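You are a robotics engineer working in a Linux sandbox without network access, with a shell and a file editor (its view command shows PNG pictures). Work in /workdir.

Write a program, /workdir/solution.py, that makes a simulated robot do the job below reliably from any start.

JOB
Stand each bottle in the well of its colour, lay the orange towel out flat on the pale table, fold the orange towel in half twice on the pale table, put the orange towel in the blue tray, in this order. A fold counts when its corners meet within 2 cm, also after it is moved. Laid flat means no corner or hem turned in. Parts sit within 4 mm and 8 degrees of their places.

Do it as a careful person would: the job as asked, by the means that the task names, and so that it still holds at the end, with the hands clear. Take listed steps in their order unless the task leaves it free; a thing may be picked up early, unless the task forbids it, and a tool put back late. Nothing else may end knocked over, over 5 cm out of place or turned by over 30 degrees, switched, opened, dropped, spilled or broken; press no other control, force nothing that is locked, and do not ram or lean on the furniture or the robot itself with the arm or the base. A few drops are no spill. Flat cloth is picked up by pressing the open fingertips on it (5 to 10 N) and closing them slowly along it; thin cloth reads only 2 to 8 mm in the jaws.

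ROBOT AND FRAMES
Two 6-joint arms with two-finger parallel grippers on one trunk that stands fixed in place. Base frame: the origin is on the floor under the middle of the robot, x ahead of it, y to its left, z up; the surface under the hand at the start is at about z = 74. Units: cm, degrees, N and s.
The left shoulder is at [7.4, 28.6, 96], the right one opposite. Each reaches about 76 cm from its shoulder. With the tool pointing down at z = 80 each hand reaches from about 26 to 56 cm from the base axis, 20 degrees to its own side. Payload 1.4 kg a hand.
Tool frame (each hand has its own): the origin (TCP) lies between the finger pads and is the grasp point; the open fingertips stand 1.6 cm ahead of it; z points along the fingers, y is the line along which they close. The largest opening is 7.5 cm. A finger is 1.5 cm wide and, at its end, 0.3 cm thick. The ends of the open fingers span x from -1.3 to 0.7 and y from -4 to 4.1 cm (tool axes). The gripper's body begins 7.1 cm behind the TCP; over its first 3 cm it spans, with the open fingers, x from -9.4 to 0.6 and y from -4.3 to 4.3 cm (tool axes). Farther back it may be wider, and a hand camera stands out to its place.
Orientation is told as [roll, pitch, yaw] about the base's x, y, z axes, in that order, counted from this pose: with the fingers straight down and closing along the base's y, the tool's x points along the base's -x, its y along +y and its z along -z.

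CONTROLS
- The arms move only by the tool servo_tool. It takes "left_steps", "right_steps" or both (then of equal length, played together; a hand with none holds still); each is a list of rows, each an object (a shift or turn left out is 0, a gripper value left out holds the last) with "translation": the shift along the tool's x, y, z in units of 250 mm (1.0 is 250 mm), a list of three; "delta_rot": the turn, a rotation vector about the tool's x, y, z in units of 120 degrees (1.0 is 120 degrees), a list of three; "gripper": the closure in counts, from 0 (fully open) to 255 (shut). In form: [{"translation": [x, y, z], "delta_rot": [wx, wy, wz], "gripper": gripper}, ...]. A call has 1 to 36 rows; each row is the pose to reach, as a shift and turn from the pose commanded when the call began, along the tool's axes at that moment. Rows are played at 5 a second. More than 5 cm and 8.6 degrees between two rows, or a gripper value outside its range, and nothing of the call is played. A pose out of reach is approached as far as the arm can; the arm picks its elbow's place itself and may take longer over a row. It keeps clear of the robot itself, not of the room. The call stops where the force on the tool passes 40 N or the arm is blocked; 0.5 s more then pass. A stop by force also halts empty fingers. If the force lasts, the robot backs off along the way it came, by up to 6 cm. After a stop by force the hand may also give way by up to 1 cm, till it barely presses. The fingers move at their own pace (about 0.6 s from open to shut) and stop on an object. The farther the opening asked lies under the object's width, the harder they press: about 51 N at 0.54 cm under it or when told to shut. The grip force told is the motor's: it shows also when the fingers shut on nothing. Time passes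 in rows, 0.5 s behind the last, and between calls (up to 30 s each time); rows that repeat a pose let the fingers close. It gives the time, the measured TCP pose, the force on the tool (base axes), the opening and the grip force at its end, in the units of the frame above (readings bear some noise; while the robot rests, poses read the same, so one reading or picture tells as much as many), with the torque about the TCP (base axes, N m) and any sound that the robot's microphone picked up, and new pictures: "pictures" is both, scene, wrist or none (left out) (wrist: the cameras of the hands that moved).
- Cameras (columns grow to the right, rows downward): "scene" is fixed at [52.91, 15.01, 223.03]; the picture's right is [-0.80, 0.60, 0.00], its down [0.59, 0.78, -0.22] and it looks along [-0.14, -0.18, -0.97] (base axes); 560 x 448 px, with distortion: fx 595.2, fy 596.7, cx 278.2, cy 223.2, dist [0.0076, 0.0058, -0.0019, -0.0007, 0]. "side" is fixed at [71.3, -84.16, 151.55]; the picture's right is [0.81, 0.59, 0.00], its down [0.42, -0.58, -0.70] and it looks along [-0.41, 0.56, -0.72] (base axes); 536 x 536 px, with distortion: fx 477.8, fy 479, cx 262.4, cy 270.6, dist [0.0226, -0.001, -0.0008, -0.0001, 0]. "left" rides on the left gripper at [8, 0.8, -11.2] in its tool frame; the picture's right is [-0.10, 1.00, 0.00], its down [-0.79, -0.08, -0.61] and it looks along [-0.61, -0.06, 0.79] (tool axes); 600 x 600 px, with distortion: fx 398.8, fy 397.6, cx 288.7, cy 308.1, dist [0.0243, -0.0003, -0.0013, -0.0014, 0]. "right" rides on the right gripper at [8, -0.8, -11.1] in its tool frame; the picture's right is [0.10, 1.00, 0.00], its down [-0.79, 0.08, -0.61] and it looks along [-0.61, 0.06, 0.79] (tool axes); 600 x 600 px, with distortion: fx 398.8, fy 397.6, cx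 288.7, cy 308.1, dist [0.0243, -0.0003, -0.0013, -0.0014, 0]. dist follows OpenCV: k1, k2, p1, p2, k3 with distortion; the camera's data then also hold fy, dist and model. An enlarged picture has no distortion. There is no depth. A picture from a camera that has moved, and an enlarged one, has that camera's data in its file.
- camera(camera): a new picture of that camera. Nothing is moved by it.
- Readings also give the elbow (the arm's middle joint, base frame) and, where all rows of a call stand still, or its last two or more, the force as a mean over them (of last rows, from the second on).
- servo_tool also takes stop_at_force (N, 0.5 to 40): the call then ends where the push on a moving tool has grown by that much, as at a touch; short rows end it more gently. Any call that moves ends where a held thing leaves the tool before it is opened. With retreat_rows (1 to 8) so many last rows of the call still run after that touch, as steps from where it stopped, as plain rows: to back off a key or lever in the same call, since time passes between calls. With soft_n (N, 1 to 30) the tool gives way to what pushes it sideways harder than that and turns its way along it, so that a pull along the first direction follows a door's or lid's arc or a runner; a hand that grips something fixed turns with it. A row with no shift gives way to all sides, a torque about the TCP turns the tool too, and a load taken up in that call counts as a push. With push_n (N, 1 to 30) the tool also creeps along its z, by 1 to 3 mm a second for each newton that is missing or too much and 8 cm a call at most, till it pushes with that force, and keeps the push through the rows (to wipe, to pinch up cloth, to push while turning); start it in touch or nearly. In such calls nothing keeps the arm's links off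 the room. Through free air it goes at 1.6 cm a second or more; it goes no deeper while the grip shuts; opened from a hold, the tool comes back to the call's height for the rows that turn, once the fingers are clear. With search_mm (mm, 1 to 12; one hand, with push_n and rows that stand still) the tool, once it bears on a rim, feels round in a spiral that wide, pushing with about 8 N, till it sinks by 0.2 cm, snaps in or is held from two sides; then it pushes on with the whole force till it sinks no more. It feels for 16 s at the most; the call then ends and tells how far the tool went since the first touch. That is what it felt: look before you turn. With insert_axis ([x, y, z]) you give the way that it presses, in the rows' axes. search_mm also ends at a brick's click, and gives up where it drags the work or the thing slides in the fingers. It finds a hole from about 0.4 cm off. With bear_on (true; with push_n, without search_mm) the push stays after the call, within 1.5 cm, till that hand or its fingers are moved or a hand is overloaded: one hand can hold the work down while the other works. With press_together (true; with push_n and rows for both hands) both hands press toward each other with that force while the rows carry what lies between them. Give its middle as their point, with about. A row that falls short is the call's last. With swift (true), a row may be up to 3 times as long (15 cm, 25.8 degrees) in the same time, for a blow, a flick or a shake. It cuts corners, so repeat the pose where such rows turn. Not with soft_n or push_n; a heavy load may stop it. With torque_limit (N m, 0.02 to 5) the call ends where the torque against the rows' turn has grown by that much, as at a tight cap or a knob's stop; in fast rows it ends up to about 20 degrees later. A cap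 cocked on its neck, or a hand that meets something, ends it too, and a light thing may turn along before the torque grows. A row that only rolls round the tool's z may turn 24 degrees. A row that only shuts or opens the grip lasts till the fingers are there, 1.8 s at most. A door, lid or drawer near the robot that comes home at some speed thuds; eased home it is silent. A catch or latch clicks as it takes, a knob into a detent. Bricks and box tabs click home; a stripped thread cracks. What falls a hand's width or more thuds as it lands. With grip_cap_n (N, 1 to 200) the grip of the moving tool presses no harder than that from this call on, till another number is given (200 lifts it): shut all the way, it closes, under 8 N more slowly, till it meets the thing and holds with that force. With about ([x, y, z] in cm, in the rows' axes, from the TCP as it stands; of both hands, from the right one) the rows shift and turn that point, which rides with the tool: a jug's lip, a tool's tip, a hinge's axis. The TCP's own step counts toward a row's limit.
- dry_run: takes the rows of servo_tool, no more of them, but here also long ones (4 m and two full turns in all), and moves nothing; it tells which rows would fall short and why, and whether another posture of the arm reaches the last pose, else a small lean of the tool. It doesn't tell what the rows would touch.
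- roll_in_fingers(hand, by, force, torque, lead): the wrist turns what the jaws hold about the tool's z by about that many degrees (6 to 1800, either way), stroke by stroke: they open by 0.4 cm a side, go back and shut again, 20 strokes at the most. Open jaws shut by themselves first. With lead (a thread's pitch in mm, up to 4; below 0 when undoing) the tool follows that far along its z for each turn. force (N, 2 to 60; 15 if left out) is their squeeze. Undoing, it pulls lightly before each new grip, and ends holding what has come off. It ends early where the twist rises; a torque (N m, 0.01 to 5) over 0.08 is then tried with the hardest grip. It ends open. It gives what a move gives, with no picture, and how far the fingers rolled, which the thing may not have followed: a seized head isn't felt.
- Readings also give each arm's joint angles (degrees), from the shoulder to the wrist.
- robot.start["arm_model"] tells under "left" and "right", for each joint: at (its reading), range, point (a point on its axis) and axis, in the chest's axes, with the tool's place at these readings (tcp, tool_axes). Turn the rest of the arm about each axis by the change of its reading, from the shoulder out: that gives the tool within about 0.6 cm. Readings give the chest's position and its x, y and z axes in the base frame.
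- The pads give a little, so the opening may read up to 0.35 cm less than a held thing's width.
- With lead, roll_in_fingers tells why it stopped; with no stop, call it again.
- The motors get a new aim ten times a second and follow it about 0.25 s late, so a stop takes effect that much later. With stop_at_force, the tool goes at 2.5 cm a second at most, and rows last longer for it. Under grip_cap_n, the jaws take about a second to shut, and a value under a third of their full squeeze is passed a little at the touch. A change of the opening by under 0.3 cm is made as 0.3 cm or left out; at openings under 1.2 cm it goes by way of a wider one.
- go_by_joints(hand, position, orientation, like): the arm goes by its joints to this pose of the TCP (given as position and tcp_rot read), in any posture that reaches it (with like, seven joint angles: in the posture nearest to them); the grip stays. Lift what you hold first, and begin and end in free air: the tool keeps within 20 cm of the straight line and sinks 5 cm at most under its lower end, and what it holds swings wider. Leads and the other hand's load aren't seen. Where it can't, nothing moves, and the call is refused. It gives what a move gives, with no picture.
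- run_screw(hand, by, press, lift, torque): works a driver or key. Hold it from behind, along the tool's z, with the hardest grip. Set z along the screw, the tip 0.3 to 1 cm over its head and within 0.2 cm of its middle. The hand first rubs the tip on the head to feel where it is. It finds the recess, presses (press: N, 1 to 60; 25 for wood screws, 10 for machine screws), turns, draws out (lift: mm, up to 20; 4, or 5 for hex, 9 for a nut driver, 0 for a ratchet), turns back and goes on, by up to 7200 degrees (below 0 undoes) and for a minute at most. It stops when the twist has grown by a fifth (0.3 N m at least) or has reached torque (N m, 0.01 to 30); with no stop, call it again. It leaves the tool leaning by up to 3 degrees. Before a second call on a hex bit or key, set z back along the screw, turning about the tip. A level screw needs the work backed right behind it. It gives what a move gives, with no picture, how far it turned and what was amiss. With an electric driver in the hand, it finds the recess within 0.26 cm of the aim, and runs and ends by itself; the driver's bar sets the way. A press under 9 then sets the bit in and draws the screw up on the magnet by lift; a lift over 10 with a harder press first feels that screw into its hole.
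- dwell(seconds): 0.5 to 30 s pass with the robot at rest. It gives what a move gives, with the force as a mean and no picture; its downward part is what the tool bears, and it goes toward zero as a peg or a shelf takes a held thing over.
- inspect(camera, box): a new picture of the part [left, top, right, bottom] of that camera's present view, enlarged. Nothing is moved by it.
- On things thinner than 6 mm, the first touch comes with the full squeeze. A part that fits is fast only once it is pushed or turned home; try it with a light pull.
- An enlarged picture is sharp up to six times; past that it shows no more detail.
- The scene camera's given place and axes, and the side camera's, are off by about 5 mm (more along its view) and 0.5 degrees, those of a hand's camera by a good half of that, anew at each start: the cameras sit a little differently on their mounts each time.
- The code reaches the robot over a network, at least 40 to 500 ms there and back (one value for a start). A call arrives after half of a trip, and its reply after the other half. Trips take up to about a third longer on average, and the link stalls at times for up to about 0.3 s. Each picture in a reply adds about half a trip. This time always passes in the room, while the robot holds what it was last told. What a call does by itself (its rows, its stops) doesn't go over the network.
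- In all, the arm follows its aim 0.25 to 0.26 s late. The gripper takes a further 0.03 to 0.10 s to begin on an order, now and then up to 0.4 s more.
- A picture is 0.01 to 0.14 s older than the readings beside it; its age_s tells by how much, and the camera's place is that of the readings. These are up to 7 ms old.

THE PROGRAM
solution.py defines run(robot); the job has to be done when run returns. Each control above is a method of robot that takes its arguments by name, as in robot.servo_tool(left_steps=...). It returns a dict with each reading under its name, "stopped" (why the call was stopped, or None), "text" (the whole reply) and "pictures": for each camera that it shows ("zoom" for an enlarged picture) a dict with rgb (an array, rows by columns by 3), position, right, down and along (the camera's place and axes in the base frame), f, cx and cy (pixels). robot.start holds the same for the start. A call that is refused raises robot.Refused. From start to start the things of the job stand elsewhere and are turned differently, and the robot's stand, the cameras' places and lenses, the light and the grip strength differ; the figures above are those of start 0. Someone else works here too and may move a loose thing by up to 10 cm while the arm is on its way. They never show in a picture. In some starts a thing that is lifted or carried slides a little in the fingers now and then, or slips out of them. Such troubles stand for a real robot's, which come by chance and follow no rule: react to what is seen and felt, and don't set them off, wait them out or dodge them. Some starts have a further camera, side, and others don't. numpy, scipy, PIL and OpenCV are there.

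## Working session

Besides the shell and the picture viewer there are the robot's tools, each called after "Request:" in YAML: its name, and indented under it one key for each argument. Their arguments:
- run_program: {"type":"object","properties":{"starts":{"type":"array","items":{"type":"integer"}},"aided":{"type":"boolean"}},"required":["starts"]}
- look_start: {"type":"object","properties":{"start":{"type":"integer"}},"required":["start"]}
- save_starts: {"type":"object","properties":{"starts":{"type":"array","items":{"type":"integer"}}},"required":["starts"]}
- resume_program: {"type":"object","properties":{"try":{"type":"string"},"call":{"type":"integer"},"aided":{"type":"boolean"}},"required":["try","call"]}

Start 0 reads:
time: 0.0
left_position: [27.0, 3.67, 97.38]
left_tcp_rot: [0.4, 0.0, -0.2]
left_force: [-0.4, 0.9, -0.1]
left_torque: [0.0, -0.01, 0.0]
left_grip_width: 7.51
left_finger_force: 0.0
left_joint angles: [46.1, 21.1, 0.0, 80.9, 78.3, 90.2, 45.9]
left_elbow: [14.01, 21.72, 120.61]
right_position: [32.33, -22.62, 103.06]
right_tcp_rot: [0.3, -0.2, 0.1]
right_force: [-0.4, 0.5, 0.1]
right_torque: [0.0, 0.05, 0.01]
right_grip_width: 7.51
right_finger_force: 0.0
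right_joint angles: [13.4, 10.4, 0.0, 81.6, 87.7, 89.7, 13.3]
right_elbow: [12.6, -28.4, 121.99]
chest position: [0.01, -0.01, 96.01]
chest axes: [[1.0, 0.0, 0.0], [0.0, 1.0, 0.0], [0.0, 0.0, 1.0]]
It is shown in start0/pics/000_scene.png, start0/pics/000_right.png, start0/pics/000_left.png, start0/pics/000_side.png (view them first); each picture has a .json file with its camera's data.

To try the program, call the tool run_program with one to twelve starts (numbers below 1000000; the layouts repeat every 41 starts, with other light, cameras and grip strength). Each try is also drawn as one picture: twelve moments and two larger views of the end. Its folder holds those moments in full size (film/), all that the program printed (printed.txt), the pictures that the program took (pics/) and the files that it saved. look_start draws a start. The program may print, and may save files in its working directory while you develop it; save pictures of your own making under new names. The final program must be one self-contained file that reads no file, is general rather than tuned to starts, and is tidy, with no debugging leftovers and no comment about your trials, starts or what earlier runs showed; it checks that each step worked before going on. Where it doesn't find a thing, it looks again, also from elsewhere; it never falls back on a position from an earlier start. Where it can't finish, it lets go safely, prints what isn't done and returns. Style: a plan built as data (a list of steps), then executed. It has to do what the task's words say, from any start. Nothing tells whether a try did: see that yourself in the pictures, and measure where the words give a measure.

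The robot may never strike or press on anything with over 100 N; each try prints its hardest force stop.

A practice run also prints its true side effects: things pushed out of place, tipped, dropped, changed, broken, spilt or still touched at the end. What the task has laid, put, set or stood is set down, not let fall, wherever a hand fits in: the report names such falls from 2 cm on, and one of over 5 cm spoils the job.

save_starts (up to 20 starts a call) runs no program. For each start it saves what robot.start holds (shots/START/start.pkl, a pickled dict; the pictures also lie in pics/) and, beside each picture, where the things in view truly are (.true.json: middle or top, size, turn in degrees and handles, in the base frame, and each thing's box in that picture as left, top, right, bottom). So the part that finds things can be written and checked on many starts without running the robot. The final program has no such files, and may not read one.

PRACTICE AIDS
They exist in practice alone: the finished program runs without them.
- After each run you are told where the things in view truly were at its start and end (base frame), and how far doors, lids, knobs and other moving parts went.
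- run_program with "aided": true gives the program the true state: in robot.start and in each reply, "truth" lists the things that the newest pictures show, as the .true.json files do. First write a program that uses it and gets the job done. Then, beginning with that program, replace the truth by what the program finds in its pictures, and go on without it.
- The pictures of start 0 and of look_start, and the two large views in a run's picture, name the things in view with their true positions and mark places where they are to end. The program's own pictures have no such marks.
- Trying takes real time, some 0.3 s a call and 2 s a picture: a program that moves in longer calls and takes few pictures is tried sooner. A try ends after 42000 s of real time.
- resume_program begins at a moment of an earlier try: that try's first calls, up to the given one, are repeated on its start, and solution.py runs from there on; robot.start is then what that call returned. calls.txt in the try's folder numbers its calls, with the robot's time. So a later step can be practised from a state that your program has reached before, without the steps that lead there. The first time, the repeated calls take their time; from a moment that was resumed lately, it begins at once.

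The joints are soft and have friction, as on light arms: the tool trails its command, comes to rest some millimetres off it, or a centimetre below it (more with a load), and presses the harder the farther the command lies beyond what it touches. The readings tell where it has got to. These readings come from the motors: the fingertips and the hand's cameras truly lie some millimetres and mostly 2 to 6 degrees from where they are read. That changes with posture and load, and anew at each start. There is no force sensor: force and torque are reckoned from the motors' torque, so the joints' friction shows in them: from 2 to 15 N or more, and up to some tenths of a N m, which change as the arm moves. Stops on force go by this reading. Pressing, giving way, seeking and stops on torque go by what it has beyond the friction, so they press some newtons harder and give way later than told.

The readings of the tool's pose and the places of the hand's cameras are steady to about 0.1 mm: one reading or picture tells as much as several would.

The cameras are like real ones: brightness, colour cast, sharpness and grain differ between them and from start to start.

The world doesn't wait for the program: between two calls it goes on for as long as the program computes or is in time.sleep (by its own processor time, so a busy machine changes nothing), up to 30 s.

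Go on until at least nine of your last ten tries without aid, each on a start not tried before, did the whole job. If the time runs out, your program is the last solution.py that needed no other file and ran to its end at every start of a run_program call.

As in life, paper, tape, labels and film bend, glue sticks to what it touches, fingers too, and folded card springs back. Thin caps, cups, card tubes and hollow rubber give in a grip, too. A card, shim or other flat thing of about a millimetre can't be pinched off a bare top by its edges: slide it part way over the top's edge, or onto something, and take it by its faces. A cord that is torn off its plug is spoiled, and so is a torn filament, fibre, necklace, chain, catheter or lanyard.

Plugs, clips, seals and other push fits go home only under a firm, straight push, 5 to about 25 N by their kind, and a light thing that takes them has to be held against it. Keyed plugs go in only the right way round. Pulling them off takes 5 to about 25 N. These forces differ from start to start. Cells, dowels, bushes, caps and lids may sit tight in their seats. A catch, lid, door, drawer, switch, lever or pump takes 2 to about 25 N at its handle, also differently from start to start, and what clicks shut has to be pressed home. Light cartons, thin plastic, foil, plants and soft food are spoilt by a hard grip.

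```bash
cd /workdir; ls -laR . | head -50; nproc; free -g; python3 -c "import cv2,scipy,numpy;print(cv2.__version__,scipy.__version__,numpy.__version__)"; for f in start0/pics/*.json; do echo $f; cat $f; echo; done
```

```text
.:
total 16
drwxr-xr-x  4 agent agent 4096 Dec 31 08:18 .
drwxr-xr-x 22 root  root  4096 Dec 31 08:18 ..
drwxr-xr-x  2 agent agent 4096 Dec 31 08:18 pics
drwxr-xr-x  3 agent agent 4096 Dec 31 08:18 start0

./pics:
total 8
drwxr-xr-x 2 agent agent 4096 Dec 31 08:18 .
drwxr-xr-x 4 agent agent 4096 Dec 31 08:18 ..

./start0:
total 12
drwxr-xr-x 3 agent agent 4096 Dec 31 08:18 .
drwxr-xr-x 4 agent agent 4096 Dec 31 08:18 ..
drwxr-xr-x 2 agent agent 4096 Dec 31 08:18 pics

./start0/pics:
total 1712
drwxr-xr-x 2 agent agent   4096 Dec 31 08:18 .
drwxr-xr-x 3 agent agent   4096 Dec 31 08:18 ..
-rw-r--r-- 1 agent agent    275 Jan  1  1970 000_left.json
-rw-r--r-- 1 agent agent 528943 Jan  1  1970 000_left.png
-rw-r--r-- 1 agent agent    275 Jan  1  1970 000_right.json
-rw-r--r-- 1 agent agent 437752 Jan  1  1970 000_right.png
-rw-r--r-- 1 agent agent    274 Jan  1  1970 000_scene.json
-rw-r--r-- 1 agent agent 359652 Jan  1  1970 000_scene.png
-rw-r--r-- 1 agent agent    273 Jan  1  1970 000_side.json
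-rw-r--r-- 1 agent agent 393279 Jan  1  1970 000_side.png
2
               total        used        free      shared  buff/cache   available
Mem:               3           0           3           0           0           3
Swap:              0           0           0
4.12.0 1.16.1 2.3.5
start0/pics/000_left.json
{"position": [18.97, 4.36, 108.48], "right": [0.1014, 0.9948, 0.0052], "down": [0.7864, -0.0834, 0.6121], "along": [0.6094, -0.058, -0.7907], "f": 398.8, "cx": 288.7, "cy": 308.1, "fy": 397.6, "dist": [0.0243, -0.0003, -0.0013, -0.0014, 0], "model": "radial", "age_s": 0.021}
start0/pics/000_right.json
{"position": [24.24, -23.5, 114.02], "right": [-0.0991, 0.995, 0.0035], "down": [0.7837, 0.0759, 0.6165], "along": [0.6132, 0.0638, -0.7873], "f": 398.8, "cx": 288.7, "cy": 308.1, "fy": 397.6, "dist": [0.0243, -0.0003, -0.0013, -0.0014, 0], "model": "radial", "age_s": 0.029}
start0/pics/000_scene.json
{"position": [52.91, 15.01, 223.03], "right": [-0.7968, 0.6042, 0.0], "down": [0.5888, 0.7764, -0.2247], "along": [-0.1357, -0.179, -0.9744], "f": 595.2, "cx": 278.2, "cy": 223.2, "fy": 596.7, "dist": [0.0076, 0.0058, -0.0019, -0.0007, 0], "model": "radial", "age_s": 0.071}
start0/pics/000_side.json
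{"position": [71.3, -84.16, 151.55], "right": [0.8098, 0.5866, 0.0], "down": [0.4215, -0.5819, -0.6955], "along": [-0.408, 0.5632, -0.7186], "f": 477.8, "cx": 262.4, "cy": 270.6, "fy": 479.0, "dist": [0.0226, -0.001, -0.0008, -0.0001, 0], "model": "radial", "age_s": 0.117}
```

View /workdir/start0/pics/000_scene.png

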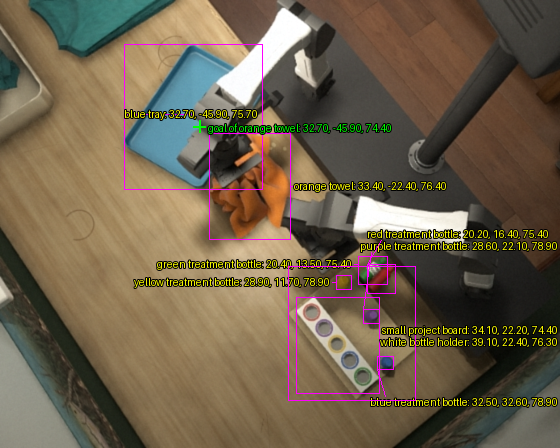

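View /workdir/start0/pics/000_side.png

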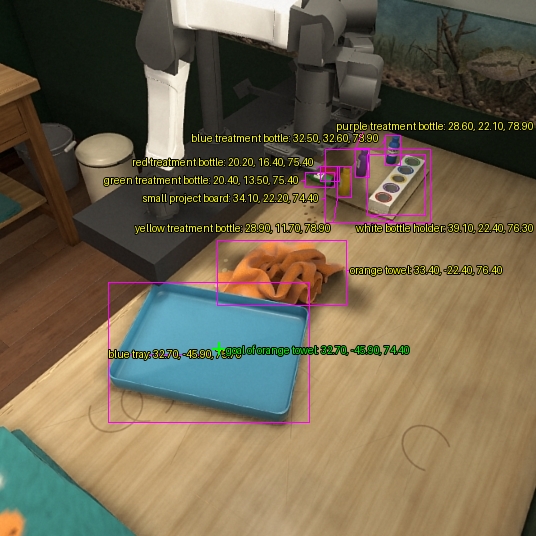

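View /workdir/start0/pics/000_left.png

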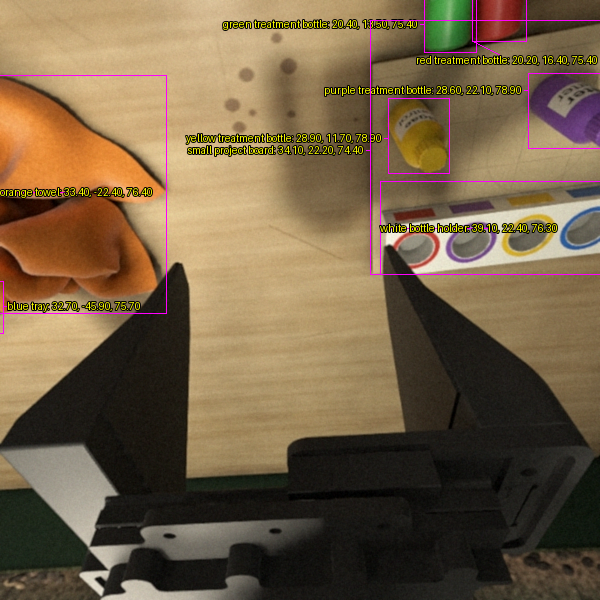

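View /workdir/start0/pics/000_right.png

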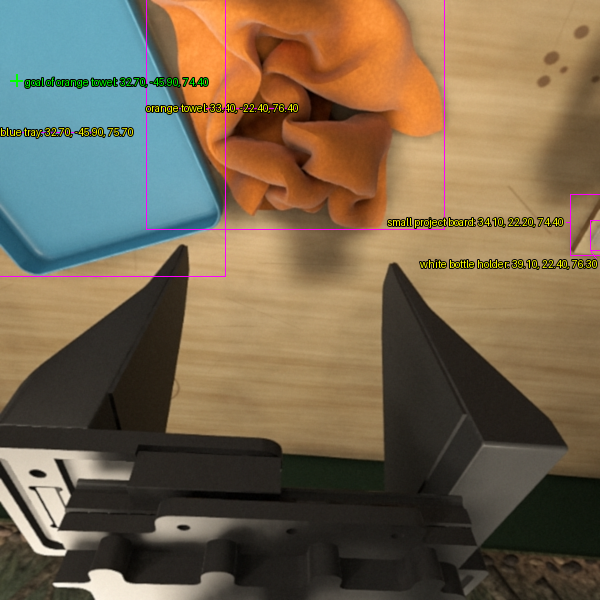

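Request:
save_starts:
  starts: [0,1,2,3,4,5,6,7,8,9,10,11,12,13,14,15,16,17,18,19]

```text
shots/0: start.pkl, pics/000_scene.true.json, pics/000_right.true.json, pics/000_left.true.json, pics/000_side.true.json
shots/1: start.pkl, pics/000_scene.true.json, pics/000_right.true.json, pics/000_left.true.json, pics/000_side.true.json
shots/2: start.pkl, pics/000_scene.true.json, pics/000_right.true.json, pics/000_left.true.json, pics/000_side.true.json
shots/3: start.pkl, pics/000_scene.true.json, pics/000_right.true.json, pics/000_left.true.json, pics/000_side.true.json
shots/4: start.pkl, pics/000_scene.true.json, pics/000_right.true.json, pics/000_left.true.json, pics/000_side.true.json
shots/5: start.pkl, pics/000_scene.true.json, pics/000_right.true.json, pics/000_left.true.json, pics/000_side.true.json
shots/6: start.pkl, pics/000_scene.true.json, pics/000_right.true.json, pics/000_left.true.json, pics/000_side.true.json
shots/7: start.pkl, pics/000_scene.true.json, pics/000_right.true.json, pics/000_left.true.json, pics/000_side.true.json
shots/8: start.pkl, pics/000_scene.true.json, pics/000_right.true.json, pics/000_left.true.json, pics/000_side.true.json
shots/9: start.pkl, pics/000_scene.true.json, pics/000_right.true.json, pics/000_left.true.json, pics/000_side.true.json
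shots/10: start.pkl, pics/000_scene.true.json, pics/000_right.true.json, pics/000_left.true.json, pics/000_side.true.json
shots/11: start.pkl, pics/000_scene.true.json, pics/000_right.true.json, pics/000_left.true.json, pics/000_side.true.json
shots/12: start.pkl, pics/000_scene.true.json, pics/000_right.true.json, pics/000_left.true.json, pics/000_side.true.json
shots/13: start.pkl, pics/000_scene.true.json, pics/000_right.true.json, pics/000_left.true.json, pics/000_side.true.json
shots/14: start.pkl, pics/000_scene.true.json, pics/000_right.true.json, pics/000_left.true.json, pics/000_side.true.json
shots/15: start.pkl, pics/000_scene.true.json, pics/000_right.true.json, pics/000_left.true.json, pics/000_side.true.json
shots/16: start.pkl, pics/000_scene.true.json, pics/000_right.true.json, pics/000_left.true.json, pics/000_side.true.json
shots/17: start.pkl, pics/000_scene.true.json, pics/000_right.true.json, pics/000_left.true.json, pics/000_side.true.json
shots/18: start.pkl, pics/000_scene.true.json, pics/000_right.true.json, pics/000_left.true.json, pics/000_side.true.json
shots/19: start.pkl, pics/000_scene.true.json, pics/000_right.true.json, pics/000_left.true.json, pics/000_side.true.json
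```

```bash
cd /workdir; ls shots/0 shots/0/pics; cat shots/0/pics/000_scene.true.json; echo; python3 -c "
import pickle
d=pickle.load(open('shots/0/start.pkl','rb'))
for k,v in d.items():
    if k=='pictures':
        for c,p in v.items(): print(c,{a:(b if a!='rgb' else b.shape) for a,b in p.items()})
    else: print(k,':',v)
"
```

```text
shots/0:
pics
start.pkl

shots/0/pics:
000_left.json
000_left.png
000_left.true.json
000_right.json
000_right.png
000_right.true.json
000_scene.json
000_scene.png
000_scene.true.json
000_side.json
000_side.png
000_side.true.json
{"time_s": 0.0, "things": [{"name": "white bottle holder", "centre": [39.1, 22.4, 76.3], "size": [24.4, 5.6, 2.8], "yaw": -88.0, "tilt": 0, "foot_top_z": [74.9, 77.7], "box": [296, 297, 379, 393]}, {"name": "green treatment bottle", "centre": [20.4, 13.5, 75.4], "size": [2.9, 2.9, 8.0], "yaw": 95.0, "tilt": 90, "foot_top_z": [73.6, 77.2], "box": [358, 256, 387, 284]}, {"name": "blue treatment bottle", "centre": [32.5, 32.6, 78.9], "size": [2.9, 2.9, 8.0], "yaw": 27.0, "tilt": 0, "foot_top_z": [74.9, 82.9], "box": [377, 356, 393, 369]}, {"name": "yellow treatment bottle", "centre": [28.9, 11.7, 78.9], "size": [2.9, 2.9, 8.0], "yaw": -88.0, "tilt": 0, "foot_top_z": [74.9, 82.9], "box": [336, 275, 351, 289]}, {"name": "purple treatment bottle", "centre": [28.6, 22.1, 78.9], "size": [2.9, 2.9, 8.0], "yaw": -88.0, "tilt": 0, "foot_top_z": [74.9, 82.9], "box": [363, 309, 379, 323]}, {"name": "red treatment bottle", "centre": [20.2, 16.4, 75.4], "size": [2.9, 2.9, 8.0], "yaw": -82.0, "tilt": 90, "foot_top_z": [73.3, 77.5], "box": [367, 264, 395, 293]}, {"name": "orange towel", "centre": [33.4, -22.4, 76.4], "corners": [[20.2, -30.2, 74.5], [37.9, -30.3, 75.2], [42.8, -12.8, 75.6], [29.6, -10.7, 74.5]], "top_z": 81.7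, "own_corners": [[42.5, -24.1, 74.3], [39.5, -13.2, 74.3], [32.8, -9.0, 74.3], [20.2, -30.2, 74.5]], "lies_open": 0.28, "box": [209, 133, 290, 239]}, {"name": "pale table", "top": [50.0, -29.2, 74.0], "size": [156.5, 78.4], "yaw": 90.0}, {"name": "towel tray", "top": [32.7, -45.9, 74.4], "size": [23.4, 32.4], "yaw": -67.0}, {"name": "small project board", "centre": [34.1, 22.2, 74.4], "size": [26.0, 19.0, 0.9], "yaw": -88.0, "tilt": 0, "foot_top_z": [74.0, 74.9], "box": [288, 266, 415, 400]}, {"name": "blue tray", "centre": [32.7, -45.9, 75.7], "size": [24.0, 33.0, 3.5], "yaw": -67.0, "tilt": 0, "foot_top_z": [74.0, 77.5], "box": [124, 44, 262, 189]}]}
stopped : None
text : time: 0.0
left_position: [27.0, 3.67, 97.38]
left_tcp_rot: [0.4, 0.0, -0.2]
left_force: [-0.4, 0.9, -0.1]
left_torque: [0.0, -0.01, 0.0]
left_grip_width: 7.51
left_finger_force: 0.0
left_joint angles: [46.1, 21.1, 0.0, 80.9, 78.3, 90.2, 45.9]
left_elbow: [14.01, 21.72, 120.61]
right_position: [32.33, -22.62, 103.06]
right_tcp_rot: [0.3, -0.2, 0.1]
right_force: [-0.4, 0.5, 0.1]
right_torque: [0.0, 0.05, 0.01]
right_grip_width: 7.51
right_finger_force: 0.0
right_joint angles: [13.4, 10.4, 0.0, 81.6, 87.7, 89.7, 13.3]
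right_elbow: [12.6, -28.4, 121.99]
chest position: [0.01, -0.01, 96.01]
chest axes: [[1.0, 0.0, 0.0], [0.0, 1.0, 0.0], [0.0, 0.0, 1.0]]
time : 0.0
left_position : [27.0, 3.67, 97.38]
left_tcp_rot : [0.4, 0.0, -0.2]
left_force : [-0.4, 0.9, -0.1]
left_torque : [0.0, -0.01, 0.0]
left_grip_width : 7.51
left_finger_force : 0.0
left_joint angles : [46.1, 21.1, 0.0, 80.9, 78.3, 90.2, 45.9]
left_elbow : [14.01, 21.72, 120.61]
right_position : [32.33, -22.62, 103.06]
right_tcp_rot : [0.3, -0.2, 0.1]
right_force : [-0.4, 0.5, 0.1]
right_torque : [0.0, 0.05, 0.01]
right_grip_width : 7.51
right_finger_force : 0.0
right_joint angles : [13.4, 10.4, 0.0, 81.6, 87.7, 89.7, 13.3]
right_elbow : [12.6, -28.4, 121.99]
chest position : [0.01, -0.01, 96.01]
chest axes : [[1.0, 0.0, 0.0], [0.0, 1.0, 0.0], [0.0, 0.0, 1.0]]
scene {'position': array([ 52.91,  15.01, 223.03]), 'right': array([-0.7968,  0.6042,  0.    ]), 'down': array([ 0.5888,  0.7764, -0.2247]), 'along': array([-0.1357, -0.179 , -0.9744]), 'f': 595.2, 'cx': 278.2, 'cy': 223.2, 'fy': 596.7, 'dist': array([ 0.0076,  0.0058, -0.0019, -0.0007,  0.    ]), 'model': 'radial', 'age_s': 0.071, 'rgb': (448, 560, 3)}
right {'position': array([ 24.24, -23.5 , 114.02]), 'right': array([-0.0991,  0.995 ,  0.0035]), 'down': array([0.7837, 0.0759, 0.6165]), 'along': array([ 0.6132,  0.0638, -0.7873]), 'f': 398.8, 'cx': 288.7, 'cy': 308.1, 'fy': 397.6, 'dist': array([ 0.0243, -0.0003, -0.0013, -0.0014,  0.    ]), 'model': 'radial', 'age_s': 0.029, 'rgb': (600, 600, 3)}
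left {'position': array([ 18.97,   4.36, 108.48]), 'right': array([0.1014, 0.9948, 0.0052]), 'down': array([ 0.7864, -0.0834,  0.6121]), 'along': array([ 0.6094, -0.058 , -0.7907]), 'f': 398.8, 'cx': 288.7, 'cy': 308.1, 'fy': 397.6, 'dist': array([ 0.0243, -0.0003, -0.0013, -0.0014,  0.    ]), 'model': 'radial', 'age_s': 0.021, 'rgb': (600, 600, 3)}
side {'position': array([ 71.3 , -84.16, 151.55]), 'right': array([0.8098, 0.5866, 0.    ]), 'down': array([ 0.4215, -0.5819, -0.6955]), 'along': array([-0.408 ,  0.5632, -0.7186]), 'f': 477.8, 'cx': 262.4, 'cy': 270.6, 'fy': 479.0, 'dist': array([ 0.0226, -0.001 , -0.0008, -0.0001,  0.    ]), 'model': 'radial', 'age_s': 0.117, 'rgb': (536, 536, 3)}
arm_model : {'left': {'at': [46.13, 21.12, 0.0, 80.9, 78.28, 90.24, 45.92], 'range': [[-148.0, 173.0], [-88.0, 118.0], [0.0, 0.0], [2.0, 175.0], [-88.0, 88.0], [2.0, 178.0], [-118.0, 118.0]], 'point': [[6.0, 30.0, -4.09], [7.38, 28.56, 0.0], [7.38, 28.56, 0.0], [13.98, 21.7, 24.63], [31.45, 3.52, 25.4], [34.16, 0.7, 17.98], [31.42, 3.58, 14.47]], 'axis': [[0.0, 0.0, -1.0], [0.7209, 0.693, 0.0], [0.0, 0.0, 0.0], [0.7209, 0.693, 0.0], [0.7209, 0.693, 0.0], [0.693, -0.7209, -0.0052], [0.0006, -0.0066, 1.0]], 'slides': [False, False, False, False, False, False, False], 'tcp': [27.01, 3.68, 1.37], 'tool_axes': [[-1.0, 0.0038, 0.0006], [0.0038, 1.0, 0.0066], [-0.0006, 0.0066, -1.0]]}, 'right': {'at': [13.38, 10.43, 0.0, 81.59, 87.67, 89.74, 13.28], 'range': [[-148.0, 173.0], [-88.0, 118.0], [0.0, 0.0], [2.0, 175.0], [-88.0, 88.0], [2.0, 178.0], [-118.0, 118.0]], 'point': [[6.0, -30.0, -4.09], [7.95, -29.53, 0.0], [7.95, -29.53, 0.0], [12.6, -28.43, 25.96], [36.62, -22.71, 31.09], [40.5, -21.79, 23.71], [36.68, -22.69, 20.16]], 'axis': [[0.0, 0.0, 1.0], [-0.2314, 0.9729, 0.0], [0.0, 0.0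, 0.0], [-0.2314, 0.9729, 0.0], [-0.2314, 0.9729, 0.0], [-0.9728, -0.2314, -0.0053], [0.0041, 0.0056, -1.0]], 'slides': [False, False, False, False, False, False, False], 'tcp': [32.33, -22.62, 7.05], 'tool_axes': [[-1.0, -0.0018, -0.0041], [-0.0018, 1.0, 0.0056], [0.0041, 0.0056, -1.0]]}}
```

Request:
save_starts:
  starts: [20,21,22,23,24,25,26,27,28,29]

```text
shots/20: start.pkl, pics/000_scene.true.json, pics/000_right.true.json, pics/000_left.true.json, pics/000_side.true.json
shots/21: start.pkl, pics/000_scene.true.json, pics/000_right.true.json, pics/000_left.true.json, pics/000_side.true.json
shots/22: start.pkl, pics/000_scene.true.json, pics/000_right.true.json, pics/000_left.true.json, pics/000_side.true.json
shots/23: start.pkl, pics/000_scene.true.json, pics/000_right.true.json, pics/000_left.true.json, pics/000_side.true.json
shots/24: start.pkl, pics/000_scene.true.json, pics/000_right.true.json, pics/000_left.true.json, pics/000_side.true.json
shots/25: start.pkl, pics/000_scene.true.json, pics/000_right.true.json, pics/000_left.true.json, pics/000_side.true.json
shots/26: start.pkl, pics/000_scene.true.json, pics/000_right.true.json, pics/000_left.true.json, pics/000_side.true.json
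shots/27: start.pkl, pics/000_scene.true.json, pics/000_right.true.json, pics/000_left.true.json, pics/000_side.true.json
shots/28: start.pkl, pics/000_scene.true.json, pics/000_right.true.json, pics/000_left.true.json, pics/000_side.true.json
shots/29: start.pkl, pics/000_scene.true.json, pics/000_right.true.json, pics/000_left.true.json, pics/000_side.true.json
```

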